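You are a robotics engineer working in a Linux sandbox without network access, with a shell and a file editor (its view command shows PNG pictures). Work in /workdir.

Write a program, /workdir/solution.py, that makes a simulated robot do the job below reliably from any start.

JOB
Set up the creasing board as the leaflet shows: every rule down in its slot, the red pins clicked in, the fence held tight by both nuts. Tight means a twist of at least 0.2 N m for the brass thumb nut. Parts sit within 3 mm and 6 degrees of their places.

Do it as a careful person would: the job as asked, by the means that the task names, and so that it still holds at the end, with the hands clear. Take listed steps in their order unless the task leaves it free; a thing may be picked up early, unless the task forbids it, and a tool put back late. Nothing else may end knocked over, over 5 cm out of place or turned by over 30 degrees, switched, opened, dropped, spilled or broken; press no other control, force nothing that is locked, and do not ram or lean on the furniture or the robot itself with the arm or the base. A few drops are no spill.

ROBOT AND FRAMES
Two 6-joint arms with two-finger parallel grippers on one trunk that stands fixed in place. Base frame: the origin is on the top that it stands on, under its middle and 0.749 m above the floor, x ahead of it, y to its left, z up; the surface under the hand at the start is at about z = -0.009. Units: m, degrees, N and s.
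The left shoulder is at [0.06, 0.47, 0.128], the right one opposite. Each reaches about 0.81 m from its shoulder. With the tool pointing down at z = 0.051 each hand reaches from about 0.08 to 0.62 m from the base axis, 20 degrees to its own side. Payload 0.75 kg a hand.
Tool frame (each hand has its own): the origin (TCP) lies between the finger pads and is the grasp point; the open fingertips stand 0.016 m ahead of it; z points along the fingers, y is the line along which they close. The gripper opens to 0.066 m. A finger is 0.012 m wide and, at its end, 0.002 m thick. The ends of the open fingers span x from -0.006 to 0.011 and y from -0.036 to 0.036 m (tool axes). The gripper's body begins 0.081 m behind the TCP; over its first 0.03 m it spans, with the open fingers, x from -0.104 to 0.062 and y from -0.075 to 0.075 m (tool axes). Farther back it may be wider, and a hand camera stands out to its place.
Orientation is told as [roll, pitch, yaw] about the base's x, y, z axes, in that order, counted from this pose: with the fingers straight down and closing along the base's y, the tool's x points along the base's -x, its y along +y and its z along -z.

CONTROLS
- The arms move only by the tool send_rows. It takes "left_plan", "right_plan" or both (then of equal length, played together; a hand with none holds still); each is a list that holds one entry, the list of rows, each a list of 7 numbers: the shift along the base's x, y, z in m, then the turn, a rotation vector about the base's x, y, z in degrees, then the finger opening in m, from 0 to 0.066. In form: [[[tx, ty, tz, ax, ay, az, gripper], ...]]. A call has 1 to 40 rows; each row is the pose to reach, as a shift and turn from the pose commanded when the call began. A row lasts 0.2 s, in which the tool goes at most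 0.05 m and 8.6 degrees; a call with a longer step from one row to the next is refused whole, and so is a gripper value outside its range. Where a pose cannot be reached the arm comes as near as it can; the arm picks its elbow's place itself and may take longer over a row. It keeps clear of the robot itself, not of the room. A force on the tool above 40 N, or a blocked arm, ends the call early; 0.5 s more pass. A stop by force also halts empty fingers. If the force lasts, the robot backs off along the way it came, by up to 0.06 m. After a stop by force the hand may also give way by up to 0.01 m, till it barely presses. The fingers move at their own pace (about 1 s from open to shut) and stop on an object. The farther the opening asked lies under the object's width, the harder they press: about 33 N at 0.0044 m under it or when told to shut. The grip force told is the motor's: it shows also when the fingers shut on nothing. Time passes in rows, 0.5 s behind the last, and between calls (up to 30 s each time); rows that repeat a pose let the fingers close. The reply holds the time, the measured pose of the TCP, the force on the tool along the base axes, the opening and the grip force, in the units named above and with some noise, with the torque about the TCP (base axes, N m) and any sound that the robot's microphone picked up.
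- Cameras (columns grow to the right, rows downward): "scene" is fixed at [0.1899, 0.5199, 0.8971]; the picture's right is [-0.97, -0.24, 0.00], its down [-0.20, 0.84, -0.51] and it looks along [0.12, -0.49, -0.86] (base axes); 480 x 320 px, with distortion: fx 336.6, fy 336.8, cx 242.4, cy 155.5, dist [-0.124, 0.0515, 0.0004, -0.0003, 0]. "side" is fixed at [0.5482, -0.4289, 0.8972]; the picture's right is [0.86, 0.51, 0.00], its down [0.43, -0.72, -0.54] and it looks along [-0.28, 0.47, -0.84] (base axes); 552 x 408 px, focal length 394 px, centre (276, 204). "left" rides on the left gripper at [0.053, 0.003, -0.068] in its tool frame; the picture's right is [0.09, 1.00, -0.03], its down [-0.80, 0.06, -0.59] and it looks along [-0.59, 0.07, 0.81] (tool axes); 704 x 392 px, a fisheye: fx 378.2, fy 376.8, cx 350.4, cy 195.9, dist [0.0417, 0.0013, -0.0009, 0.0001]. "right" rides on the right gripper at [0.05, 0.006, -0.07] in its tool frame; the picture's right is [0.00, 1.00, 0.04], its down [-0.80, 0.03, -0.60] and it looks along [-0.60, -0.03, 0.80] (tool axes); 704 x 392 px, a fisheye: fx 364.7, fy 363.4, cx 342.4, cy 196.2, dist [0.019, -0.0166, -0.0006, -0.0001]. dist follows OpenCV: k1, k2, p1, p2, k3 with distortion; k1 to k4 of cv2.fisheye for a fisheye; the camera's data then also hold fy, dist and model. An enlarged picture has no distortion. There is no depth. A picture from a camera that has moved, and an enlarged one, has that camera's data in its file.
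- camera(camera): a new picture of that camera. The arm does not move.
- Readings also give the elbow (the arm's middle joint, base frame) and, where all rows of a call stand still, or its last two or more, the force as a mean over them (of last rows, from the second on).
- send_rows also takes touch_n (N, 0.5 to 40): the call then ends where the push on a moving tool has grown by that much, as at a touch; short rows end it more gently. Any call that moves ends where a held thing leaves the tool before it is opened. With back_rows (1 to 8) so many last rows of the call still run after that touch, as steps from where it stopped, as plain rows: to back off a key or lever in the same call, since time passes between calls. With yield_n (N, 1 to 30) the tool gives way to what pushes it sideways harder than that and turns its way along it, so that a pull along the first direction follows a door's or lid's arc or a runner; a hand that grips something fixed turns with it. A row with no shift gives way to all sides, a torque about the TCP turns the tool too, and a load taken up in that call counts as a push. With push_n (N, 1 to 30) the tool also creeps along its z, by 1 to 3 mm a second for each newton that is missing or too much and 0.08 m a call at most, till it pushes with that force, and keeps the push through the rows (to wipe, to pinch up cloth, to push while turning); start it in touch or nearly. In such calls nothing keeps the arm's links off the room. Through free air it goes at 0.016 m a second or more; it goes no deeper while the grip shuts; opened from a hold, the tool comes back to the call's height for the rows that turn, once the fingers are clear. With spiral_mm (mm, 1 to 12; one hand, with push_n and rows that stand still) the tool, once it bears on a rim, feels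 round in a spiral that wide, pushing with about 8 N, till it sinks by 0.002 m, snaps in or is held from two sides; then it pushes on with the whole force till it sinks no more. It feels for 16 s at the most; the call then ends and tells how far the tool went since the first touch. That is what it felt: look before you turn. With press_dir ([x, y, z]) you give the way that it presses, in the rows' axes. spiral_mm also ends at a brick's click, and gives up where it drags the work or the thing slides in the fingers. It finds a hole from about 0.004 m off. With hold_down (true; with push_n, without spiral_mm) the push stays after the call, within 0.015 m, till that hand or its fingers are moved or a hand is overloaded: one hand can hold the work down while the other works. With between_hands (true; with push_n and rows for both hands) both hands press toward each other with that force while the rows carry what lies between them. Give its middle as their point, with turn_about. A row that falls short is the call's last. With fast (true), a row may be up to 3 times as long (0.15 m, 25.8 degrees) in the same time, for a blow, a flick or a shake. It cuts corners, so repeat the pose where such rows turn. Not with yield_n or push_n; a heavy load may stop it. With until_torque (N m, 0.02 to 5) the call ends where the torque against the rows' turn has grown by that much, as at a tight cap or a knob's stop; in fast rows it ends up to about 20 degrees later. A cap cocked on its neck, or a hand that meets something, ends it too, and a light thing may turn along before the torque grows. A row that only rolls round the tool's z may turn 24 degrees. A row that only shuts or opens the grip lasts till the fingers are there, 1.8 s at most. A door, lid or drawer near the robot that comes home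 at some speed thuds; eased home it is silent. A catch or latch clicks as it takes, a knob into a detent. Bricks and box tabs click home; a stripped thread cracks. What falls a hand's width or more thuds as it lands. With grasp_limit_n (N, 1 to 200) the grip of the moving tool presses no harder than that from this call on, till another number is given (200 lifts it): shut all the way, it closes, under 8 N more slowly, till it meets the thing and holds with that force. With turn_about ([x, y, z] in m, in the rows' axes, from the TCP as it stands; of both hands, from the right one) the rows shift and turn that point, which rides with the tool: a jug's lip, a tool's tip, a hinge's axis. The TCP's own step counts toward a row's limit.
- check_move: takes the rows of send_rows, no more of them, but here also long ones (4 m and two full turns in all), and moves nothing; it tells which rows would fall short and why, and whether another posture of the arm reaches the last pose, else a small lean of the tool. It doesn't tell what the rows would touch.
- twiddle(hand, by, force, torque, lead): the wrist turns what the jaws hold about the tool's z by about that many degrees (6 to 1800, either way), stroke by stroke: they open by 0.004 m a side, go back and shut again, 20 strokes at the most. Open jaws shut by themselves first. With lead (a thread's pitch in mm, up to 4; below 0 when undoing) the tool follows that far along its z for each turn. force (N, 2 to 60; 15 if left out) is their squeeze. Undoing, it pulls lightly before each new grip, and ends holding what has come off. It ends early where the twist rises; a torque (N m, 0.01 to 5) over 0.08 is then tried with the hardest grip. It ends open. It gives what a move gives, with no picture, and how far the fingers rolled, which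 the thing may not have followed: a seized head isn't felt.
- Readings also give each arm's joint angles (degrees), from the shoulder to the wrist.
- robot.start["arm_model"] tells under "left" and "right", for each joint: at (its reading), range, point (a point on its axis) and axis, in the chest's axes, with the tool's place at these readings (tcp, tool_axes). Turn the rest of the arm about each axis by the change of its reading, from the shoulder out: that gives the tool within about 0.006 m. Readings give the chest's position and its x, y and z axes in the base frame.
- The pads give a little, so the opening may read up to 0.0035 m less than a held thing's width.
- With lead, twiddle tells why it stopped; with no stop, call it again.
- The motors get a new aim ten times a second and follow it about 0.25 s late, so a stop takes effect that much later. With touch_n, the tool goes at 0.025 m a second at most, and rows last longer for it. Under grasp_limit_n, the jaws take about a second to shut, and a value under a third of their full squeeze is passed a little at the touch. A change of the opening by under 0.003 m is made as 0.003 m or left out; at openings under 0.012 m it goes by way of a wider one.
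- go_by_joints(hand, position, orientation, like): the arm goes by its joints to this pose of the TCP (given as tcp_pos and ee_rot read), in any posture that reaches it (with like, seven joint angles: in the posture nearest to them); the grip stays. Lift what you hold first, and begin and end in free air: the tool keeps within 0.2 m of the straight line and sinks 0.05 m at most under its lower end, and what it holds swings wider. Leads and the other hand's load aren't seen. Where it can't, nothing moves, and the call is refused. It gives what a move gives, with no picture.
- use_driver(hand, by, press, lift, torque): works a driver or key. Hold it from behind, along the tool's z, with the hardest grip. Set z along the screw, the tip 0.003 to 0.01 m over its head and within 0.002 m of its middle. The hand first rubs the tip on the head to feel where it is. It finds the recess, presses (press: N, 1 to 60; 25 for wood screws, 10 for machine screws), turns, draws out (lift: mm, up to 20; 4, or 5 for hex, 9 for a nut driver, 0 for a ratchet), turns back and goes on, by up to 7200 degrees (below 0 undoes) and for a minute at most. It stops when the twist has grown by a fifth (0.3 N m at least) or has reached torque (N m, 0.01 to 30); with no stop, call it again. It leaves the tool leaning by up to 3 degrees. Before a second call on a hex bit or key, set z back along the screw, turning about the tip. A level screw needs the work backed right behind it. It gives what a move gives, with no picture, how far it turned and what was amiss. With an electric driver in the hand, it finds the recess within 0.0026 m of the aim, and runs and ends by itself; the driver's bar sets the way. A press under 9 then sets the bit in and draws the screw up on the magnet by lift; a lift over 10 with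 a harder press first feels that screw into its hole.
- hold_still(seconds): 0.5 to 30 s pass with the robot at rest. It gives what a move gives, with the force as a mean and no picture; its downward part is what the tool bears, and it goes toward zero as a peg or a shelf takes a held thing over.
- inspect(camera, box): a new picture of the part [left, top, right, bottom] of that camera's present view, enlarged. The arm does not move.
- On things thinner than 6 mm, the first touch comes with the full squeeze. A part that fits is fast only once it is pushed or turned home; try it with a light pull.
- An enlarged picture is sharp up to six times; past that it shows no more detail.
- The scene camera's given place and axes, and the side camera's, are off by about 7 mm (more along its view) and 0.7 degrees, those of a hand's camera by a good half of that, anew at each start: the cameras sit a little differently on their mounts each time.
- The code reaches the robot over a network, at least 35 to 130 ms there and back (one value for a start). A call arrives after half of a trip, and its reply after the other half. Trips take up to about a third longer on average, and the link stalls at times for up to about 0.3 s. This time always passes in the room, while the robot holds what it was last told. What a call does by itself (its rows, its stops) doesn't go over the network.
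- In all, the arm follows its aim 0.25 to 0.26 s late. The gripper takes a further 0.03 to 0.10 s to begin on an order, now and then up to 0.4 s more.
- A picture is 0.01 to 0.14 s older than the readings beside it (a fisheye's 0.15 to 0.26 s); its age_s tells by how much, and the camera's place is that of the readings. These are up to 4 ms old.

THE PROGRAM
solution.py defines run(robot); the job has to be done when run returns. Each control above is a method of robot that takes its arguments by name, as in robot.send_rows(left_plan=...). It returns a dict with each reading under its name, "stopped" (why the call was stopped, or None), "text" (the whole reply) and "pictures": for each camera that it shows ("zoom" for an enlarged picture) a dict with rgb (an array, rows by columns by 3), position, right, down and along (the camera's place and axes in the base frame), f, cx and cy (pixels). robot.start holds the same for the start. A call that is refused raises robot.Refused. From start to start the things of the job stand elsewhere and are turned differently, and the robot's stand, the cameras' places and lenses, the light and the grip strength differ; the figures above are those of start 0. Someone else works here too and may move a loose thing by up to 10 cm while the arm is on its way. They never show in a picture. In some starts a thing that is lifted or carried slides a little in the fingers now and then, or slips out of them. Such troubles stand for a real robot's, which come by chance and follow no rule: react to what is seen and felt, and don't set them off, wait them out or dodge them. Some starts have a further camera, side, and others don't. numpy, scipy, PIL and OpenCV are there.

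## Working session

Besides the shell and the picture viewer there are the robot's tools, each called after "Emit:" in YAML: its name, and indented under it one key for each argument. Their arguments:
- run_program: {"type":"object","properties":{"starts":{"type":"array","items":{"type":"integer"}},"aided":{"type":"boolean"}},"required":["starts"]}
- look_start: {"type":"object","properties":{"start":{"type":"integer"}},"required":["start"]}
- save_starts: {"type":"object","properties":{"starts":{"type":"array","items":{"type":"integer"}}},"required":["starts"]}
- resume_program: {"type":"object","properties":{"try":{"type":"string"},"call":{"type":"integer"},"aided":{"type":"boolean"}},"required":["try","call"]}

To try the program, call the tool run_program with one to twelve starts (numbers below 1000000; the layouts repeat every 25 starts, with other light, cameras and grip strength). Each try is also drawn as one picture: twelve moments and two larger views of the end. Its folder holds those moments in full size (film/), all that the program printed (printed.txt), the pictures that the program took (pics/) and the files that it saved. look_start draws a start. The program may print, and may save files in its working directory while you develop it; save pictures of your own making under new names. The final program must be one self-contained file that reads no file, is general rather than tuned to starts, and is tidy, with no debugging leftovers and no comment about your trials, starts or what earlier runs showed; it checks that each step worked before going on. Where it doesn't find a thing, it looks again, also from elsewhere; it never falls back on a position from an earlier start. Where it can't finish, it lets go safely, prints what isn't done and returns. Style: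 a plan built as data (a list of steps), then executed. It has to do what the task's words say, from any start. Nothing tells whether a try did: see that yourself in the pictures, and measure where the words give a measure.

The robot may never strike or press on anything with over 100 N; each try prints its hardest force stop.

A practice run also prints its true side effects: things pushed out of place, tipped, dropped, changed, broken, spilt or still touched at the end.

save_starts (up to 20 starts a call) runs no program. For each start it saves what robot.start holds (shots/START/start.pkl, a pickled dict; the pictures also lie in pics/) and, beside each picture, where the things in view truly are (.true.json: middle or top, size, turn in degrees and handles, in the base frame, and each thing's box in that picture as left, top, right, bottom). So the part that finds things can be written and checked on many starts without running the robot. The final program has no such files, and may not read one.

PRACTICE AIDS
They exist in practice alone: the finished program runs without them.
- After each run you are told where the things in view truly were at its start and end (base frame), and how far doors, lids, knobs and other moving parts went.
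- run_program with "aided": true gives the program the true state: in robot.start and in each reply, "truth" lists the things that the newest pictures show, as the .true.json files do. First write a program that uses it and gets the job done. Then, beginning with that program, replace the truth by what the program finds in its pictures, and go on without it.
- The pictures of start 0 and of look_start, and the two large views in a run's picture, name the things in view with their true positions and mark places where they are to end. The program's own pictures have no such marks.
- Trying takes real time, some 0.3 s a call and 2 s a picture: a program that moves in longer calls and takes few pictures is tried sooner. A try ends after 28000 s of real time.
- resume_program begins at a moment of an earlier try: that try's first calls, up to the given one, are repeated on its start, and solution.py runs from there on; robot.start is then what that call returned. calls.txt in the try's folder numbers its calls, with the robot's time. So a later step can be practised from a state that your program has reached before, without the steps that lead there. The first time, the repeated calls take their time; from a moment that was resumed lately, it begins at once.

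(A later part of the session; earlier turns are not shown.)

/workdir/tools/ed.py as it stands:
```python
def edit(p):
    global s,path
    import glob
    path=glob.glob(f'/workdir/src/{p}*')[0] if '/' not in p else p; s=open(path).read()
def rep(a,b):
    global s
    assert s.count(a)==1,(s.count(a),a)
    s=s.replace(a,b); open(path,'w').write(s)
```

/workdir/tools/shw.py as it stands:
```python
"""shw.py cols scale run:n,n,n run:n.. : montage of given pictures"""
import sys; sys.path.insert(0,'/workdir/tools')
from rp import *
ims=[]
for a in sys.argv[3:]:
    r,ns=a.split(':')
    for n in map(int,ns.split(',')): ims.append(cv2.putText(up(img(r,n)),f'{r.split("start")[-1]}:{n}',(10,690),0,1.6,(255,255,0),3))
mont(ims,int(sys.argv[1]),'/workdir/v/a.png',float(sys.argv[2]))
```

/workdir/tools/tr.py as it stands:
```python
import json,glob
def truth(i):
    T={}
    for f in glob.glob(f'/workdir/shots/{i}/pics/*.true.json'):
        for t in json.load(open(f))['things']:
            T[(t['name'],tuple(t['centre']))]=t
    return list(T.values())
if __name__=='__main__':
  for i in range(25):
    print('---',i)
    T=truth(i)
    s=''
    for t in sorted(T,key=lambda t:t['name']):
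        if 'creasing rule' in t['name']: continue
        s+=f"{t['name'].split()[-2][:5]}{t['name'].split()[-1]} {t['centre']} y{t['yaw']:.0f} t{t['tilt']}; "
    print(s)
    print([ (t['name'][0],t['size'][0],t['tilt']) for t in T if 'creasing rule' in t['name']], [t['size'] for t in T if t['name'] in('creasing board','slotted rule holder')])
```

Emit:
run_program:
  starts: [21,0,19,15]
  aided: true

```text
start 21: the program ran to its end; ended at 3626 s after 2833 calls; force stops 0; side effects: none; picture: runs/025_start21/film.png
truly, at the start (base frame, m): creasing board middle [0.379, 0.076, 0.018], turned -94.0 degrees; long creasing rule middle [0.308, 0.335, 0.014], turned 85.0 degrees; long creasing rule middle [0.274, 0.338, 0.014], turned 85.0 degrees; medium creasing rule middle [0.243, 0.371, 0.014], turned 85.0 degrees; medium creasing rule middle [0.204, 0.314, 0.014], turned 85.0 degrees; short creasing rule middle [0.235, 0.282, 0.014], turned 85.0 degrees; short creasing rule middle [0.212, 0.404, 0.014], turned 85.0 degrees; short creasing rule middle [0.176, 0.387, 0.014], turned 85.0 degrees; short creasing rule middle [0.169, 0.307, 0.014], turned 85.0 degrees; blue fence bar middle [0.366, -0.109, 0.004], turned -12.0 degrees; red side pin middle [0.326, -0.156, 0.002], turned 150.0 degrees; brass thumb nut middle [0.145, -0.092, 0.002], turned -171.0 degrees; red side pin middle [0.413, -0.16, 0.002], turned 43.0 degrees; brass thumb nut middle [0.15, -0.285, 0.002], turned 0.0 degrees; slotted rule holder middle [0.24, 0.341, 0.003], turned -95.0 degrees; pin holder middle [0.38, -0.225, 0.004], turned -94.0 degrees
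truly, at the end (base frame, m): creasing board middle [0.429, 0.055, 0.018], turned -93.0 degrees; long creasing rule middle [0.36, 0.059, 0.013], turned 87.0 degrees; long creasing rule middle [0.459, 0.053, 0.013], turned 87.0 degrees; medium creasing rule middle [0.405, -0.019, 0.013], turned 177.0 degrees; medium creasing rule middle [0.413, 0.131, 0.013], turned 177.0 degrees; short creasing rule middle [0.339, 0.135, 0.013], turned 177.0 degrees; short creasing rule middle [0.331, -0.015, 0.013], turned 177.0 degrees; short creasing rule middle [0.479, -0.023, 0.013], turned -3.0 degrees; short creasing rule middle [0.487, 0.127, 0.013], turned 177.0 degrees; blue fence bar middle [0.531, 0.049, 0.022], turned 87.0 degrees; red side pin middle [0.375, 0.173, 0.018], turned -137.0 degrees; brass thumb nut middle [0.145, -0.092, 0.002], turned -171.0 degrees; red side pin middle [0.455, 0.169, 0.018], turned -112.0 degrees; brass thumb nut middle [0.528, -0.01, 0.038], turned -173.0 degrees; pink layer cake middle [0.29, -0.412, 0.018], turned 86.0 degrees; green coconut cake middle [0.226, -0.408, 0.02], turned 86.0 degrees
Setback: the right camera cannot get a view
Setback: the left arm: stopped in row 4 (left hand): the held thing left the tool; the commanded pose is now the measured one
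Setback: the left arm: stopped in row 3 (left hand): the held thing left the tool; the commanded pose is now the measured one
Setback: the left arm: stopped in row 4 (left hand): the held thing left the tool; the commanded pose is now the measured one
Setback: the left arm: stopped in row 4 (left hand): the held thing left the tool; the commanded pose is now the measured one
Setback: the right arm: stopped in row 3 (right hand): the held thing left the tool; the commanded pose is now the measured one
Setback: the right arm: stopped in row 4 (right hand): the held thing left the tool; the commanded pose is now the measured one
Setback: the left arm: stopped in row 2 (left hand): the held thing left the tool; the commanded pose is now the measured one
Setback: the right arm: stopped in row 4 (right hand): the held thing left the tool; the commanded pose is now the measured one
Setback: the left arm: stopped in row 2 (left hand): the held thing left the tool; the commanded pose is now the measured one
Setback: the right arm: stopped in row 4 (right hand): the held thing left the tool; the commanded pose is now the measured one
Setback: the right arm: stopped in row 4 (right hand): the held thing left the tool; the commanded pose is now the measured one
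Setback: the left arm: stopped in row 4 (left hand): the held thing left the tool; the commanded pose is now the measured one
Setback: the right arm: stopped in row 4 (right hand): the held thing left the tool; the commanded pose is now the measured one
Setback: the right arm: stopped in row 3 (right hand): the held thing left the tool; the commanded pose is now the measured one
Setback: a pose is out of the right arm's reach
Not done: both thumb nuts tight

start 0: the program ran to its end; ended at 1236 s after 722 calls; force stops 0; side effects: none; picture: runs/025_start0/film.png
truly, at the start (base frame, m): creasing board middle [0.354, -0.014, 0.014], turned -94.0 degrees; long creasing rule middle [0.372, 0.283, 0.01], turned 87.0 degrees; long creasing rule middle [0.338, 0.285, 0.01], turned 87.0 degrees; medium creasing rule middle [0.306, 0.317, 0.01], turned 87.0 degrees; medium creasing rule middle [0.268, 0.259, 0.01], turned 87.0 degrees; short creasing rule middle [0.3, 0.227, 0.01], turned 87.0 degrees; short creasing rule middle [0.273, 0.349, 0.01], turned 87.0 degrees; short creasing rule middle [0.238, 0.331, 0.01], turned 87.0 degrees; short creasing rule middle [0.234, 0.251, 0.01], turned 87.0 degrees; blue fence bar middle [0.282, -0.182, 0.0], turned -12.0 degrees; red side pin middle [0.314, -0.332, -0.002], turned 112.0 degrees; brass thumb nut middle [0.245, -0.269, -0.002], turned 118.0 degrees; red side pin middle [0.443, -0.234, -0.002], turned 112.0 degrees; brass thumb nut middle [0.353, -0.331, -0.002], turned -168.0 degrees; slotted rule holder middle [0.303, 0.287, -0.001], turned -93.0 degrees; pin holder middle [0.373, -0.257, 0.0], turned -93.0 degrees
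truly, at the end (base frame, m): creasing board middle [0.354, -0.014, 0.014], turned -94.0 degrees; long creasing rule middle [0.371, 0.284, 0.01], turned 87.0 degrees; long creasing rule middle [0.348, 0.286, 0.008], turned 86.0 degrees; medium creasing rule middle [0.305, 0.317, 0.01], turned 87.0 degrees; medium creasing rule middle [0.267, 0.259, 0.01], turned 87.0 degrees; short creasing rule middle [0.3, 0.228, 0.01], turned 87.0 degrees; short creasing rule middle [0.272, 0.349, 0.01], turned 87.0 degrees; short creasing rule middle [0.237, 0.331, 0.01], turned 87.0 degrees; short creasing rule middle [0.233, 0.251, 0.01], turned 87.0 degrees; blue fence bar middle [0.253, 0.051, 0.021], turned 121.0 degrees; red side pin middle [0.314, -0.332, -0.002], turned 112.0 degrees; brass thumb nut middle [0.245, -0.269, -0.002], turned 118.0 degrees; red side pin middle [0.443, -0.234, -0.002], turned 112.0 degrees; brass thumb nut middle [0.353, -0.331, -0.002], turned -168.0 degrees; pink layer cake middle [0.294, -0.468, 0.014], turned 87.0 degrees; green coconut cake middle [0.23, -0.464, 0.016], turned 87.0 degrees
Setback: the left arm: stopped in row 6 (left hand): the held thing left the tool; the commanded pose is now the measured one
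Setback: the right arm: stopped in row 3 (right hand): the held thing left the tool; the commanded pose is now the measured one
Setback: the right arm: stopped in row 3 (right hand): the held thing left the tool; the commanded pose is now the measured one
Setback: the left arm: stopped in row 1 (right hand): the held thing left the tool; the commanded pose is now the measured one
Setback: the left camera cannot get a view
Setback: the fingers did not get the long rule
Setback: the fingers did not get the long rule
Setback: the left camera cannot get a view
Setback: the fingers did not get the long rule
Setback: the fingers did not get the long rule
Setback: the left camera cannot get a view
Setback: the fingers did not get the long rule
Setback: the fingers did not get the long rule
Setback: the left camera cannot get a view
Setback: the fingers did not get the long rule
Setback: the fingers did not get the long rule
Not done: the long rules down in their slots; the medium rules down in their slots; the short rules down in their slots; the red pins clicked in; the fence on its studs; both thumb nuts tight

start 19: the program ran to its end; ended at 2278 s after 1617 calls; force stops 0; side effects: none; picture: runs/025_start19/film.png
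truly, at the start (base frame, m): creasing board middle [0.307, 0.121, 0.018], turned 180.0 degrees; long creasing rule middle [0.342, 0.393, 0.015], turned 77.0 degrees; long creasing rule middle [0.309, 0.401, 0.015], turned 77.0 degrees; medium creasing rule middle [0.283, 0.438, 0.015], turned 77.0 degrees; medium creasing rule middle [0.236, 0.387, 0.015], turned 77.0 degrees; short creasing rule middle [0.263, 0.35, 0.015], turned 77.0 degrees; short creasing rule middle [0.257, 0.475, 0.015], turned 77.0 degrees; short creasing rule middle [0.219, 0.463, 0.015], turned 77.0 degrees; short creasing rule middle [0.201, 0.385, 0.015], turned 77.0 degrees; blue fence bar middle [0.396, -0.044, 0.005], turned 174.0 degrees; red side pin middle [0.334, -0.221, 0.003], turned -112.0 degrees; brass thumb nut middle [0.111, -0.127, 0.003], turned 138.0 degrees; red side pin middle [0.382, -0.134, 0.019], turned 8.0 degrees; brass thumb nut middle [0.373, -0.26, 0.003], turned 70.0 degrees; slotted rule holder middle [0.276, 0.409, 0.004], turned -103.0 degrees; pin holder middle [0.358, -0.14, 0.005], turned -76.0 degrees
truly, at the end (base frame, m): creasing board middle [0.307, 0.122, 0.018], turned 180.0 degrees; long creasing rule middle [0.308, 0.192, 0.014], turned 180.0 degrees; long creasing rule middle [0.307, 0.092, 0.014], turned 180.0 degrees; medium creasing rule middle [0.232, 0.142, 0.014], turned -90.0 degrees; medium creasing rule middle [0.382, 0.141, 0.014], turned 90.0 degrees; short creasing rule middle [0.382, 0.215, 0.014], turned 90.0 degrees; short creasing rule middle [0.232, 0.216, 0.014], turned -90.0 degrees; short creasing rule middle [0.232, 0.068, 0.014], turned -90.0 degrees; short creasing rule middle [0.382, 0.067, 0.014], turned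 90.0 degrees; blue fence bar middle [0.306, 0.02, 0.023], turned 180.0 degrees; red side pin middle [0.422, 0.101, 0.019], turned -167.0 degrees; brass thumb nut middle [0.246, 0.02, 0.039], turned 89.0 degrees; red side pin middle [0.422, 0.181, 0.019], turned -65.0 degrees; brass thumb nut middle [0.366, 0.019, 0.039], turned 86.0 degrees; pink layer cake middle [0.281, -0.377, 0.019], turned 102.0 degrees; pink layer cake middle [0.295, -0.438, 0.019], turned 102.0 degrees
Setback: the right arm: out of reach
Setback: the right arm: out of reach
The creasing board is set up.

start 15: the program ran to its end; ended at 909 s after 579 calls; force stops 0; side effects: none; picture: runs/025_start15/film.png
truly, at the start (base frame, m): creasing board middle [0.377, 0.056, 0.013], turned -97.0 degrees; long creasing rule middle [0.466, 0.347, 0.009], turned 78.0 degrees; long creasing rule middle [0.432, 0.354, 0.009], turned 78.0 degrees; medium creasing rule middle [0.405, 0.39, 0.009], turned 78.0 degrees; medium creasing rule middle [0.36, 0.338, 0.009], turned 78.0 degrees; short creasing rule middle [0.387, 0.302, 0.009], turned 78.0 degrees; short creasing rule middle [0.378, 0.426, 0.009], turned 78.0 degrees; short creasing rule middle [0.34, 0.413, 0.009], turned 78.0 degrees; short creasing rule middle [0.324, 0.335, 0.009], turned 78.0 degrees; blue fence bar middle [0.167, -0.242, 0.0], turned -123.0 degrees; red side pin middle [0.336, -0.107, -0.002], turned 108.0 degrees; brass thumb nut middle [0.302, -0.157, -0.002], turned 113.0 degrees; red side pin middle [0.484, -0.138, -0.002], turned -146.0 degrees; brass thumb nut middle [0.227, -0.128, -0.002], turned -76.0 degrees; slotted rule holder middle [0.399, 0.361, -0.001], turned -102.0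 degrees; pin holder middle [0.414, -0.241, 0.0], turned -67.0 degrees
truly, at the end (base frame, m): creasing board middle [0.377, 0.056, 0.013], turned -97.0 degrees; long creasing rule middle [0.466, 0.347, 0.009], turned 78.0 degrees; long creasing rule middle [0.432, 0.354, 0.009], turned 78.0 degrees; medium creasing rule middle [0.405, 0.39, 0.009], turned 78.0 degrees; medium creasing rule middle [0.36, 0.338, 0.009], turned 78.0 degrees; short creasing rule middle [0.387, 0.302, 0.009], turned 78.0 degrees; short creasing rule middle [0.378, 0.426, 0.009], turned 78.0 degrees; short creasing rule middle [0.34, 0.413, 0.009], turned 78.0 degrees; short creasing rule middle [0.324, 0.335, 0.009], turned 78.0 degrees; blue fence bar middle [0.367, 0.075, 0.018], turned -120.0 degrees; red side pin middle [0.336, -0.107, -0.002], turned 108.0 degrees; brass thumb nut middle [0.302, -0.157, -0.002], turned 113.0 degrees; red side pin middle [0.484, -0.138, -0.002], turned -146.0 degrees; brass thumb nut middle [0.227, -0.128, -0.002], turned -76.0 degrees; pink layer cake middle [0.271, -0.453, 0.014], turned 101.0 degrees; green coconut cake middle [0.208, -0.419, 0.015], turned 91.0 degrees
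Setback: the fingers did not get the long rule
Setback: the taking hand was held up
Setback: the taking hand was held up
Setback: the fingers did not get the long rule
Setback: the taking hand was held up
Setback: the taking hand was held up
Setback: the taking hand was held up
Setback: the fingers did not get the long rule
Setback: the taking hand was held up
Setback: the taking hand was held up
Setback: the taking hand was held up
Setback: the taking hand was held up
Setback: the taking hand was held up
Setback: the taking hand was held up
Setback: the taking hand was held up
Setback: the taking hand was held up
Not done: the long rules down in their slots; the medium rules down in their slots; the short rules down in their slots; the red pins clicked in; the fence on its studs; both thumb nuts tight
```

```bash
cd /workdir
for r in 15 0; do echo == $r; grep -v -E "creep|view |fingers |worst|errors|stiction" runs/025_start$r/dbg.txt | cut -c1-150 | head -44; done
```

```text
== 15
   4 find_board [(277, 0.99), (238, 0.77)] [358.97  59.05   8.35] -96.75 3.74
  10 find_board [(158, 0.83), (121, 0.64)] [378.85  62.64  14.42] -96.97 1.64
  30 find_board [(162, 1.0), (132, 0.73)] [388.02  49.44   6.21] -98.74 1.56
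  36 find_board [(210, 0.83), (150, 0.59)] [382.96  59.48   6.87] -97.39 0.46
  62 rediscover rule holder 62 0.82 [405.06 361.96   6.47] -101.48
  64 track rule holder 105 1.00 [-1.16 -0.61  0.25 -0.03  0.02  0.06]
  64 STEP long rule
  66 track rule holder 104 1.00 [ 0.06  0.42 -0.36 -0.02  0.01 -0.03]
  70 crest long rule 27.543915 0.30 [ 1.8 -3.  -1.5]
  70 crest long rule 33.010674 0.30 [ 1.8  -3.   -2.25]
  70 crest medium rule 34.364445 0.10 [ 1.4  -2.25 -1.5 ]
  70 crest medium rule 37.409203 0.30 [ 1.4  -0.75 -1.5 ]
  70 crest short rule 33.934834 0.30 [ 1.4 -1.5 -1.5]
  70 crest short rule 36.31854 0.10 [ 1.4  -1.5  -0.75]
  70 crest short rule 3.4004512 1.30 [ 1.    1.5  14.25]
  70 crest short rule 3.6108866 -1.10 [ 1.   14.25  2.25]
  70 crest long rule 36.575035 -1.70 [-1.4  -1.5  -0.75]
  70 crest medium rule 33.073734 2.00 [-1.4 -1.5 -1.5]
  70 crest medium rule 32.870037 -4.00 [-1.8  -2.25 -3.  ]
  70 crest short rule 32.452065 -4.00 [-1.4  -0.75 -3.  ]
  70 crest short rule 32.17386 4.00 [-1.8  -3.   -2.25]
  70 crest short rule 32.238712 -3.70 [-2.2  -2.25 -3.  ]
  70 crest short rule 26.985428 -3.70 [-1.4  -1.5  -2.25]
  70 crest long rule 36.575035 -1.70 [-1.4  -1.5  -0.75]
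  70 crest medium rule 33.073734 2.00 [-1.4 -1.5 -1.5]
  70 crest medium rule 32.870037 -4.00 [-1.8  -2.25 -3.  ]
  70 crest short rule 32.452065 -4.00 [-1.4  -0.75 -3.  ]
  70 crest short rule 32.17386 4.00 [-1.8  -3.   -2.25]
  70 crest short rule 32.238712 -3.70 [-2.2  -2.25 -3.  ]
  70 crest short rule 26.985428 -3.70 [-1.4  -1.5  -2.25]
  82 leads long rule [(0.31, array([ 326.99, -277.78,    2.6 ])), (0.28, array([ 317.42, -227.86,    2.6 ])), (0.65, array([ 241.51, -249.29,    2.6 ]
  86 stereo long rule [1.47] 0.79 [ 158.63 -259.59    1.81] tilt 91.54
  86 height long rule inf
  86 leg 32.54 right 10 place
  88 hover 16 0.48 [ 1.01  0.15  0.04  0.   -0.02  0.39]
  98 close 23.50 [-0.31  0.32 -0.9  -0.14 -0.25 -0.12]
 101 load 23.50 22 0.85 [-2.36 -5.    0.21  0.01 -0.43 -2.96]
 103 offered 25 0.49 [-0.06 -0.04 -0.    0.62  0.02  0.49]
 122 close 0.00 [ 1.6  -2.53 -2.48  0.49  0.13 -0.32]
 133 load 23.50 23 0.85 [-1.57 -0.49 -0.04 -0.03  0.91 -1.33]
 135 offered 27 0.53 [-0.49  0.21 -0.04  0.6   0.17  0.46]
 149 TROUBLE the taking hand was held up
 160 load 23.50 24 0.89 [ 0.75  0.23 -0.38  0.05 -0.05 -0.22]
 162 offered 27 0.55 [-1.72 -2.29 -0.15 -0.63  0.62  0.68]
== 0
   4 find_board [(282, 0.99), (220, 0.78)] [366.57  -8.23   1.5 ] -95.53 4.08
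  10 find_board [(174, 0.78), (128, 0.64)] [341.55 -27.28   4.04] -96.03 0.72
  30 find_board [(278, 1.0), (211, 0.77)] [363.15 -13.87  18.21] -95.76 2.26
  36 find_board [(197, 0.83), (154, 0.67)] [353.36 -20.24  12.56] -94.65 1.02
  62 rediscover rule holder 93 1.00 [300.48 285.02   7.2 ] -93.64
  64 track rule holder 98 1.00 [ 0.09 -0.58  0.13 -0.01  0.01 -0.01]
  64 STEP long rule
  66 track rule holder 98 1.00 [ 0.22  0.12  0.01 -0.01  0.01  0.02]
  70 crest long rule 24.676723 -0.10 [ 1.4 -1.5 -1.5]
  70 crest long rule 23.160881 0.30 [ 1.4  -1.5  -2.25]
  70 crest medium rule 24.267214 0.10 [ 1.4  -0.75 -0.75]
  70 crest medium rule 24.172249 -0.10 [ 1.4  -0.75 -0.75]
  70 crest short rule 20.776024 0.10 [ 1.4   0.   -0.75]
  70 crest short rule 29.199434 -0.10 [ 1.4  -1.5  -0.75]
  70 crest short rule 27.976227 0.30 [ 1.   -2.25 -1.5 ]
  70 crest long rule 23.89301 1.50 [-1.4  0.  -1.5]
  70 crest medium rule 20.17538 2.00 [-1.4  -0.75 -0.75]
  70 crest medium rule 23.958817 -4.00 [-1.4 -1.5 -1.5]
  70 crest short rule 24.519543 -3.90 [-1.4   0.   -2.25]
  70 crest short rule 21.801474 4.00 [-1.4 -3.   0. ]
  70 crest short rule 23.656416 3.70 [-1.4 -1.5 -1.5]
  70 crest short rule 24.694815 4.00 [-1.8  -3.   -2.25]
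  70 crest long rule 24.676723 -0.10 [ 1.4 -1.5 -1.5]
  70 crest long rule 23.160881 0.30 [ 1.4  -1.5  -2.25]
  70 crest medium rule 24.267214 0.10 [ 1.4  -0.75 -0.75]
  70 crest medium rule 24.172249 -0.10 [ 1.4  -0.75 -0.75]
  70 crest short rule 20.776024 0.10 [ 1.4   0.   -0.75]
  70 crest short rule 29.199434 -0.10 [ 1.4  -1.5  -0.75]
  70 crest short rule 27.976227 0.30 [ 1.   -2.25 -1.5 ]
  70 height long rule inf
  70 leg 18.54 left 2 place
  72 crest long rule 23.495445 1.10 [ 1.4   0.75 -3.  ]
  82 close 1.00 [-0.42 -0.08 -1.21  0.06  0.02 -0.29]
  83    STOP stopped in row 6 (left hand): the held thing left the tool; the commanded pose is now the measured one
  83 TROUBLE the left arm: stopped in row 6 (left hand): the held thing left the tool; the commanded pose is now the measured one
  91 track board 333 1.00 [-0.04  0.27 -0.17 -0.   -0.01 -0.  ]
  95 stereo long rule [0.44] 0.27 [347.28 318.96  -9.4 ] tilt 90.48
  97 track rule holder 97 1.00 [-0.71  0.56  0.08 -0.    0.01  0.18]
 101 crest long rule 23.244667 0.30 [ 1.4  -3.   -2.25]
 101 crest medium rule 19.987883 -0.50 [ 1. -3. -3.]
 101 crest medium rule 24.115364 0.10 [ 1.   -1.5  -2.25]
 101 crest short rule 23.472183 0.30 [ 1.   -3.   -2.25]
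 101 crest short rule 21.926569 -0.70 [ 1.  -1.5 -1.5]
 101 crest short rule 24.590866 -0.50 [ 1.  -1.5 -1.5]
```

```bash
cd /workdir; grep -E "STEP|TROUBLE|INSERT|leg|slide|CLICK|height|stroke|twists|STOP|!" runs/025_start21/dbg.txt | cut -c1-150 | head -130
```

```text
  64 STEP long rule
  70 height long rule inf
  70 leg 1.48 left 0 place
  83 slide [ 24. -12.   0.]
 112 INSERT long rule 0 -0.08
 122 height long rule -0.00
 122 STEP long rule
 130 height long rule inf
 130 leg 1.34 left 0 place
 160 INSERT long rule 0 -0.09
 170 height long rule 0.00
 170 STEP medium rule
 176 height medium rule inf
 176 leg 1.76 left 0 place
 206 INSERT medium rule 0 0.55
 216 height medium rule -0.00
 216 STEP medium rule
 222 height medium rule inf
 222 leg 1.36 left 0 place
 250 INSERT medium rule 0 -0.37
 260 height medium rule 0.00
 260 STEP short rule
 286 TROUBLE the right camera cannot get a view
 297 height short rule inf
 297 leg 37.12 left 4 place
 325 INSERT short rule 0 1.23
 335 height short rule 0.00
 335 STEP short rule
 341 height short rule inf
 341 leg 1.93 left 0 place
 373 INSERT short rule 0 0.11
 383 height short rule 0.00
 383 STEP short rule
 389 height short rule inf
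 389 leg 1.16 left 0 place
 414 INSERT short rule 0 10.83
 431 INSERT short rule 1 10.55
 448 INSERT short rule 2 11.20
 469 INSERT short rule 3 -0.51
 479 height short rule 0.00
 479 STEP short rule
 485 height short rule inf
 485 leg 1.50 left 0 place
 517 INSERT short rule 0 -0.24
 527 height short rule 0.00
 527 STEP red pin
 535 height red pin inf
 535 leg 38.26 right 9 place
 582 INSERT red pin 0 6.22
 592 height red pin 6.43
 608    ! {'heard': 'snap'}
 610 CLICK ['snap', ''] 22
 619 height red pin 0.12
 619 STEP red pin
 628 height red pin inf
 628 leg 33.97 right 12 place
 678 INSERT red pin 0 4.16
 688 height red pin 5.84
 702    ! {'heard': 'snap'}
 704 CLICK ['snap', ''] 22
 713 height red pin 0.06
 713 STEP fence
 722 height fence inf
 722 leg 68.30 right 3 [  0. -94.  21.]
 750 INSERT fence 0 -0.62
 761 height fence inf
 761 leg 22.94 left 0 place
 803 INSERT fence 0 -1.15
 813 height fence -0.08
 813 STEP thumb nut
 822 height thumb nut inf
 822 leg 42.54 right 5 place
 854 INSERT thumb nut 0 5.47
 865 height thumb nut 5.47
 878 twists [ 0.   -0.02]
 878 stroke left 5 90 90 978.02 [-0.17 -0.12  5.18] [-13.5  11.3  -1.6]
 896 twists [ 0.   -0.02]
 896 stroke left 7 90 90 888.02 [0.02 0.17 5.38] [-6.8  3.6 -6.6]
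 914 twists [ 0.   -0.04]
 914 stroke left 7 90 90 798.02 [-0.06 -0.25  5.11] [-13.5   8.7  -2.7]
 933 twists [ 0.   -0.04]
 933 stroke left 7 90 90 708.02 [-0.28  0.17  5.17] [-15.1  10.6  -5.8]
 952 twists [ 0.   -0.01]
 952 stroke left 7 90 90 618.02 [-0.21  0.44  4.73] [-13.1   9.7  -4.8]
 970 twists [0.   0.01]
 970 stroke left 7 90 90 528.02 [-0.02  0.2   4.53] [-13.    8.9  -5.7]
 988 twists [ 0.   -0.05]
 988 stroke left 7 90 90 438.02 [-0.2  -0.4   4.42] [-15.5  12.   -3.3]
1007 twists [0.   0.05]
1007 stroke left 7 90 90 348.02 [-0.03  0.42  4.34] [-12.    7.8  -5.4]
1025 twists [ 0.   -0.02]
1025 stroke left 7 90 90 258.02 [-0.36  0.67  3.97] [-13.1   9.7  -5.1]
1043 twists [0.   0.01]
1043 stroke left 7 90 90 168.02 [-0.23  0.3   3.97] [-12.5   8.4  -6.5]
1062 twists [ 0.   -0.04]
1062 stroke left 7 90 90 78.02 [-0.19 -0.03  3.55] [-13.    8.1  -6.6]
1081 twists [ 0.   -0.01  0.01]
1081 stroke left 7 90 90 -11.98 [-0.19  0.27  3.26] [-13.9   9.1  -7.1]
1104 twists [ 0.   -0.   -0.03 -0.11 -0.01  0.03  0.01]
1104 stroke left 7 90 90.00 -101.98 [-0.02  0.97  3.29] [-12.2   8.   -6.9]
1126 twists [ 0.   -0.04 -0.11 -0.04 -0.08 -0.   -0.  ]
1126 stroke left 7 90 90.00 -191.98 [-0.14  0.51  3.03] [-14.8  11.9  -3.6]
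1148 twists [ 0.   -0.   -0.13 -0.12 -0.02 -0.06  0.06]
1148 stroke left 7 90 90.00 -281.98 [0.14 1.09 2.19] [-13.6   9.4  -6.2]
1171 twists [ 0.   -0.05 -0.06 -0.07 -0.02 -0.03  0.01]
1171 stroke left 7 90 90.00 -371.98 [-0.16  0.36  1.82] [-12.9   9.4  -5.9]
1193 twists [ 0.   -0.07 -0.07 -0.06 -0.07 -0.02  0.03]
1193 stroke left 7 90 90.00 -461.98 [-0.11  0.32  1.59] [-12.1   7.9  -4.4]
1215 twists [ 0.   -0.04 -0.07 -0.05 -0.04  0.06 -0.02]
1215 stroke left 7 90 90.00 -551.98 [-0.15  0.36  1.4 ] [-13.9   9.3  -5.7]
1237 twists [ 0.   -0.05 -0.09 -0.07 -0.07 -0.07 -0.02]
1237 stroke left 7 90 90.00 -641.98 [-0.17  0.24  1.06] [-14.5  10.7  -3.6]
1259 twists [ 0.   -0.02 -0.08 -0.06 -0.05 -0.03  0.04]
1259 stroke left 7 90 90.00 -731.98 [-0.35  0.3   1.11] [-13.    8.5  -6.5]
1281 twists [ 0.   -0.02 -0.05 -0.06 -0.04 -0.03 -0.01]
1281 stroke left 7 90 90.00 -821.98 [-0.28  0.14  0.94] [-13.    9.9  -4. ]
1304 twists [ 0.    0.02 -0.02 -0.1  -0.05 -0.03  0.02]
1304 stroke left 7 90 90.00 -911.98 [-0.17  0.6   1.03] [-13.5  10.2  -6.6]
1326 twists [ 0.   -0.01 -0.09  0.01 -0.06 -0.04  0.02]
1326 stroke left 7 90 90.00 -1001.98 [-0.17  1.    0.41] [-12.3   9.5  -3.9]
1348 twists [ 0.   -0.04 -0.02 -0.1  -0.02 -0.04  0.08]
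1348 stroke left 7 90 90.00 -1091.98 [-0.36  0.6  -0.09] [-14.2  10.2  -3.3]
1373 twists [ 0.    0.16 -0.04  0.13  0.09  0.3   0.22  0.24  0.13]
1373 stroke left 7 90 90.00 -1181.98 [-0.46  0.12  0.92] [-14.    9.4  -2.1]
1401 twists [0.   0.07 0.09 0.15 0.04 0.19 0.1  0.1 ]
1401 stroke left 7 90 90 -1271.98 [0.24 0.5  2.28] [-15.7  10.4  -3.7]
1435 twists [0.   0.17 0.06 0.16 0.13 0.17 0.2  0.1  0.03 0.23 0.22 0.1  0.17]
1435 stroke left 7 120 120 -1391.98 [1.95 6.35 1.99] [-20.5  17.7  -0.3]
1462 twists [0.   0.1  0.09 0.08 0.01 0.16 0.13 0.15]
1462 stroke left 7 105 105.00 -1496.98 [-0.04  0.71  1.29] [-8.5  4.9 -1.5]
```

```bash
cd /workdir; grep -E "STEP|TROUBLE|INSERT|leg|slide|CLICK|height|stroke|twists|!" runs/025_start21/dbg.txt | cut -c1-130 | sed -n '131,$p' | grep -v height | head -90; echo; grep -E "TROUBLE|INSERT|leg|slide|CLICK|stroke|twists|!" runs/025_start19/dbg.txt | cut -c1-190 | sed -n '18,$p'
```

```text
1487 twists [0.   0.12 0.1  0.15 0.16 0.29]
1487 stroke left 5 75 75.00 -1571.98 [0.04 3.94 0.82] [-19.7  16.5  -1. ]
1511 TROUBLE the left arm: stopped in row 4 (left hand): the held thing left the tool; the commanded pose is now the measured one
1540 twists [0.   0.11 0.07 0.16 0.05 0.14 0.09]
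1540 stroke left 7 90 90.00 -988.98 [ 0.04  0.29 -0.17] [-11.6   8.9   1. ]
1563 twists [0.   0.11 0.   0.08 0.08 0.13 0.13 0.18]
1563 stroke left 7 105 105.00 -1093.98 [-0.02 -0.12  1.27] [-16.8  11.8  -2.1]
1586 TROUBLE the left arm: stopped in row 3 (left hand): the held thing left the tool; the commanded pose is now the measured one
1615 TROUBLE the left arm: stopped in row 4 (left hand): the held thing left the tool; the commanded pose is now the measured one
1648 twists [0.   0.09 0.06 0.12 0.08 0.16 0.1 ]
1648 stroke left 7 90 90.00 -1033.76 [-0.09 -1.36 -0.04] [-14.4  11.2  -0.8]
1672 twists [0.   0.08 0.1  0.1  0.08 0.22 0.07 0.23]
1672 stroke left 7 90 90 -1123.76 [0.46 7.91 0.67] [-23.3  21.7  -0.8]
1693 TROUBLE the left arm: stopped in row 4 (left hand): the held thing left the tool; the commanded pose is now the measured one
1727 twists [0.   0.11 0.1  0.11 0.11 0.19]
1727 stroke right 7 75 75.00 -1081.24 [-4.78 -1.64 -0.53] [-10.4 -14.2   3.7]
1754 twists [0.   0.06 0.2  0.27 0.21 0.08 0.19 0.24 0.2  0.06 0.2 ]
1754 stroke right 7 90 90.00 -1171.24 [-1.67 -1.56  0.51] [-10.7 -14.7  -0.8]
1778 TROUBLE the right arm: stopped in row 3 (right hand): the held thing left the tool; the commanded pose is now the measured on
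1808 twists [0.   0.41 0.49] TIGHT
1808 stroke right 7 75 20.00 -953.56 [0.26 1.3  0.08] [18.7 17.  -4.1]
1830 twists [0.   0.1  0.04 0.11 0.07 0.24 0.01 0.14]
1830 stroke right 7 90 90 -1043.56 [-9.07  1.23 -0.64] [-14.4 -19.3   1.4]
1852 twists [0.   0.14 0.08 0.12 0.11 0.17]
1852 stroke right 7 75 75.00 -1118.56 [-5.46 -0.76  0.57] [-14.4 -19.7   1.5]
1872 twists [0.   0.13 0.14 0.13 0.12 0.08 0.13]
1872 stroke right 7 90 90.00 -1208.56 [-2.81 -1.34  1.49] [ -9.7 -15.4  -2.4]
1891 twists [0.   0.46 0.44] TIGHT
1891 stroke right 7 75 20.00 -1228.56 [0.24 1.48 1.16] [18.4 15.6 -3.4]
1909 twists [0.   0.1  0.08 0.12 0.13 0.16 0.21]
1909 stroke right 7 90 90.00 -1318.56 [-8.55  0.92 -0.28] [-15.6 -21.1   1.2]
1934 twists [0.   0.2  0.08 0.19 0.18 0.09 0.13 0.02]
1934 stroke right 7 75 75.00 -1393.56 [-6.32 -0.98  0.99] [-13.4 -17.7   0.1]
1957 twists [0.   0.13 0.04 0.09 0.07 0.09 0.08]
1957 stroke right 7 90 90.00 -1483.56 [-2.86 -1.34  0.88] [-10.3 -14.5  -2.4]
1981 twists [ 0.    0.5   0.11  0.18  0.16 -0.04  0.2   0.08]
1981 stroke right 7 75 75.00 -1558.56 [-5.75 -0.98  2.01] [-13.5 -18.4   1.5]
2004 twists [0.   0.14 0.07 0.16 0.06 0.17 0.07]
2004 stroke right 7 90 90.00 -1648.56 [-3.65 -1.51  0.9 ] [ -9.1 -14.2  -1.9]
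2026 twists [ 0.    0.08  0.08  0.01  0.23 -0.14 -0.07]
2026 stroke right 7 75 75 -1723.56 [-12.38  -0.37   0.25] [-19.7 -23.5   2.3]
2047 twists [0.   0.13 0.24 0.33 0.31] TIGHT
2047 stroke right 7 90 40.00 -1763.56 [-0.8   0.97  0.61] [19.4 17.9 -3.7]
2073 twists [0.   0.13 0.24 0.29 0.25 0.2  0.11 0.22 0.23 0.12 0.08]
2073 stroke right 7 90 90.00 -1853.56 [-2.43 -1.35  0.18] [-10.9 -14.6   1.4]
2094 twists [0.   0.12 0.38 0.6 ] TIGHT
2094 stroke right 7 105 35.00 -1888.56 [-1.28 -0.34 -0.1 ] [17.4 15.5 -4.4]
2112 TROUBLE the right arm: stopped in row 4 (right hand): the held thing left the tool; the commanded pose is now the measured on
2139 twists [0.   0.06 0.06 0.15 0.16]
2139 stroke left 7 60 60.00 -1005.71 [ 0.13 -0.3  -0.24] [-4.   2.5  1.4]
2161 twists [0.   0.1  0.1  0.12 0.11]
2161 stroke left 7 60 60.00 -1065.71 [-0.12  0.42  2.44] [-13.2  11.2  -3.6]
2186 twists [ 0.    0.25  0.14  0.08 -0.17 -0.1 ]
2186 stroke left 7 60 60 -1125.71 [-1.09 10.1   0.46] [-25.1  25.    0.2]
2187 TROUBLE the left arm: stopped in row 2 (left hand): the held thing left the tool; the commanded pose is now the measured one
2218 twists [0.   0.08 0.08 0.1  0.09]
2218 stroke right 7 60 60.00 -1034.74 [-1.38 -1.19  0.41] [-11.2 -16.2  -0.9]
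2238 twists [0.   0.35 0.25 0.3  0.35] TIGHT
2238 stroke right 7 60 30.00 -1064.74 [-4.03 -4.27  1.06] [-8.5 -9.2  8.2]
2258 TROUBLE the right arm: stopped in row 4 (right hand): the held thing left the tool; the commanded pose is now the measured on
2287 twists [0.   0.1  0.07 0.14 0.12]
2287 stroke left 7 60 60.00 -1030.13 [-0.31  0.02  0.56] [-13.6  10.2  -0.9]
2310 twists [ 0.    0.16  0.32  0.08 -0.19 -0.05]
2310 stroke left 7 60 60 -1090.13 [-1.12 11.21  0.43] [-26.7  27.3   2.2]
2311 TROUBLE the left arm: stopped in row 2 (left hand): the held thing left the tool; the commanded pose is now the measured one
2345 twists [ 0.    0.1   0.17  0.21  0.16 -0.06  0.15]
2345 stroke right 7 60 60 -879.53 [ 1.54 -1.77  0.64] [-11.3 -16.2  -2. ]
2368 twists [0.   0.07 0.07 0.11 0.11]
2368 stroke right 7 60 60.00 -939.53 [-3.4  -2.58  0.93] [-10.8 -16.6  -2.2]
2389 twists [ 0.    0.1  -0.05  0.06  0.03]
2389 stroke right 7 60 60.00 -999.53 [-4.25 -2.86  2.21] [-12.8 -17.    0. ]
2410 TROUBLE the right arm: stopped in row 4 (right hand): the held thing left the tool; the commanded pose is now the measured on
2437 twists [0.   0.11 0.07 0.08 0.19]
2437 stroke left 7 60 60.00 -993.40 [-0.06 -0.24 -0.64] [-10.4   7.4  -1.3]
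2457 TROUBLE the right arm: stopped in row 4 (right hand): the held thing left the tool; the commanded pose is now the measured on
2487 twists [0.   0.1  0.05 0.13 0.17]
2487 stroke left 7 60 60.00 -1060.50 [-0.34 -0.41  0.58] [-13.9   9.9  -2.3]
2509 TROUBLE the left arm: stopped in row 4 (left hand): the held thing left the tool; the commanded pose is now the measured one
2543 twists [0.   0.13 0.15 0.08 0.23]
2543 stroke right 7 60 60.00 -951.16 [-0.31 -1.15  0.68] [-11.4 -15.7  -3.5]
2564 twists [0.   0.14 0.06 0.13 0.09]
2564 stroke right 7 60 60.00 -1011.16 [-4.64 -1.78  1.38] [-13.3 -17.2  -3.5]
2586 twists [0.   0.07 0.   0.07 0.07]
2586 stroke right 7 60 60.00 -1071.16 [-4.23 -1.95  1.66] [-12.  -17.   -2.8]
2606 TROUBLE the right arm: stopped in row 4 (right hand): the held thing left the tool; the commanded pose is now the measured on
2635 twists [0.   0.11 0.13 0.19 0.08 0.17]
2635 stroke right 7 60 60 -980.03 [-0.95 -1.47  0.26] [-13.8 -18.1  -1.4]
2657 twists [0.   0.16 0.08 0.12 0.14]
2657 stroke right 7 60 60.00 -1040.03 [-3.09 -1.81  1.42] [-14.3 -18.7  -3.5]
2678 twists [0.   0.11 0.07 0.11 0.16]

 428 TROUBLE the right arm: out of reach
 439 leg 1.25 left 0 place
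 468 INSERT short rule 0 0.23
 545    ! {'right hand out of reach, approached as far as the arm can': "row 12 (row 12: the arm would meet the robot's body; short by 0.007 m and 1.0 degrees)"}
 545 TROUBLE the right arm: out of reach
 556 leg 1.55 left 0 place
 585 INSERT short rule 0 -0.07
 601 leg 1.43 left 0 place
 635 INSERT short rule 0 -0.35
 651 leg 1.80 left 0 place
 684 INSERT short rule 0 -0.08
 702 leg 30.58 right 12 place
 748 INSERT red pin 0 3.94
 758 leg 1.57 left 0 place
 788 INSERT red pin 0 4.27
 798 leg 1.65 left 0 place
 827 INSERT red pin 0 4.56
 837 leg 1.57 left 0 place
 866 INSERT red pin 0 6.47
 896    ! {'heard': 'snap'}
 900 CLICK ['snap', ''] 28
 918 leg 89.15 left 7 place
 943 INSERT red pin 0 4.33
 953 leg 8.41 left 0 place
 982 INSERT red pin 0 2.83
1006    ! {'heard': 'snap'}
1008 CLICK ['snap', ''] 16
1027 leg 16.74 right 0 place
1066 INSERT fence 0 -0.19
1086 leg 0.26 right 0 place
1113 INSERT thumb nut 0 6.50
1140 twists [0.   0.07]
1140 stroke left 0 300 300 1160.14 [-0.3   0.08  5.79] [ 1.8 -3.7 -4.8]
1159 twists [ 0. -0.]
1159 stroke left 0 300 300 860.14 [-0.04 -0.04  4.89] [  5.7 -12.    2.2]
1178 twists [0.   0.08]
1178 stroke left 0 300 300 560.14 [ 0.14 -0.05  3.75] [ 0.4 -0.8 -9.2]
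1197 twists [0.   0.02]
1197 stroke left 0 300 300 260.14 [ 0.28 -0.34  3.22] [ 0.2  0.3 -2.6]
1219 twists [0.   0.02 0.05 0.09 0.06]
1219 stroke left 0 300 300 -39.86 [-0.17 -0.01  2.28] [-3.6  6.8  0.7]
1256 twists [ 0.    0.01  0.01  0.04  0.06  0.09  0.04  0.11  0.05  0.06  0.04  0.01 -0.01  0.02  0.03  0.02  0.09  0.04  0.06  0.06  0.03]
1256 stroke left 0 300 300.00 -339.86 [-0.89  0.71  1.48] [-6.2 13.7 -4.5]
1293 twists [0.   0.03 0.04 0.07 0.01 0.01 0.04 0.04 0.12 0.07 0.06 0.   0.05 0.02 0.07 0.05 0.03 0.09 0.07 0.03 0.02]
1293 stroke left 0 300 300.00 -639.86 [-0.59  0.43  0.76] [ 2.6 -7.6  3.2]
1317 twists [ 0.   -0.02  0.07  0.02  0.15  0.26  0.37  0.34] TIGHT
1317 stroke left 0 300 85.00 -724.86 [-2.36 -0.    0.61] [ 0.1 -3.7  6.2]
1334 twists [0.   0.39 0.37] TIGHT
1334 stroke left 0 300 20.00 -744.86 [-1.88 -1.73  0.82] [ 1.8 -7.7  1.4]
1353 leg 12.56 right 1 place
1384 INSERT thumb nut 0 6.01
1411 twists [0.   0.03]
1411 stroke left 0 300 300 1204.53 [-0.32 -0.37  5.61] [ 3.8 -5.9 -7.2]
1430 twists [0.   0.02]
1430 stroke left 0 300 300 904.53 [ 0.06 -0.3   4.5 ] [ 11.6 -15.9   1.1]
1447 twists [0.   0.07]
1447 stroke left 0 300 300 604.53 [-0.63 -0.29  3.99] [ 6.8 -7.4 -1.9]
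1467 twists [0.   0.03]
1467 stroke left 0 300 300 304.53 [ 0.29 -0.3   3.71] [  8.3 -10.3  -4.5]
1487 twists [0.   0.02]
1487 stroke left 0 300 300 4.53 [-0.34 -0.31  2.78] [-10.3  16.3  -5.1]
1525 twists [0.   0.07 0.05 0.08 0.07 0.06 0.08 0.04 0.02 0.07 0.04 0.08 0.03 0.07 0.04 0.08 0.03 0.07 0.08 0.06 0.02]
1525 stroke left 0 300 300.00 -295.47 [-0.12 -0.27  2.16] [  8.4 -12.6  -5.6]
1561 twists [0.   0.06 0.07 0.04 0.06 0.07 0.06 0.05 0.06 0.06 0.03 0.02 0.05 0.01 0.04 0.06 0.04 0.07 0.05 0.06 0.07]
1561 stroke left 0 300 300.00 -595.47 [-0.32 -0.16  0.72] [-3.6  5.6 -1.5]
1586 twists [0.   0.03 0.05 0.07 0.09 0.23 0.3  0.35] TIGHT
1586 stroke left 0 300 85.00 -680.47 [-1.09 -0.54  0.34] [  7.2 -11.    1.1]
1605 twists [0.   0.41 0.44] TIGHT
1605 stroke left 0 300 20.00 -700.47 [-0.23 -2.35  0.68] [-2.4  1.7 -7.3]
```

```bash
cd /workdir; grep -E "^ *26[0-9] crest" runs/025_start21/dbg.txt; python3 tools/shw.py 3 0.55 025_start15:68,70 025_start21:264,266 025_start0:93,95
```

```text
 260 crest medium rule 24.338833 0.30 [-0.2  -1.5  -0.75]
 266 crest short rule 30.762875 0.30 [ 1.4  -2.25 -3.  ]
 266 crest short rule 34.64793 0.10 [ 1.4  -0.75 -1.5 ]
 266 crest short rule 3.1185172 0.50 [ 1.4  -2.25 -1.5 ]
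 266 crest short rule 36.606285 -0.10 [ 1.   -2.25 -2.25]
```

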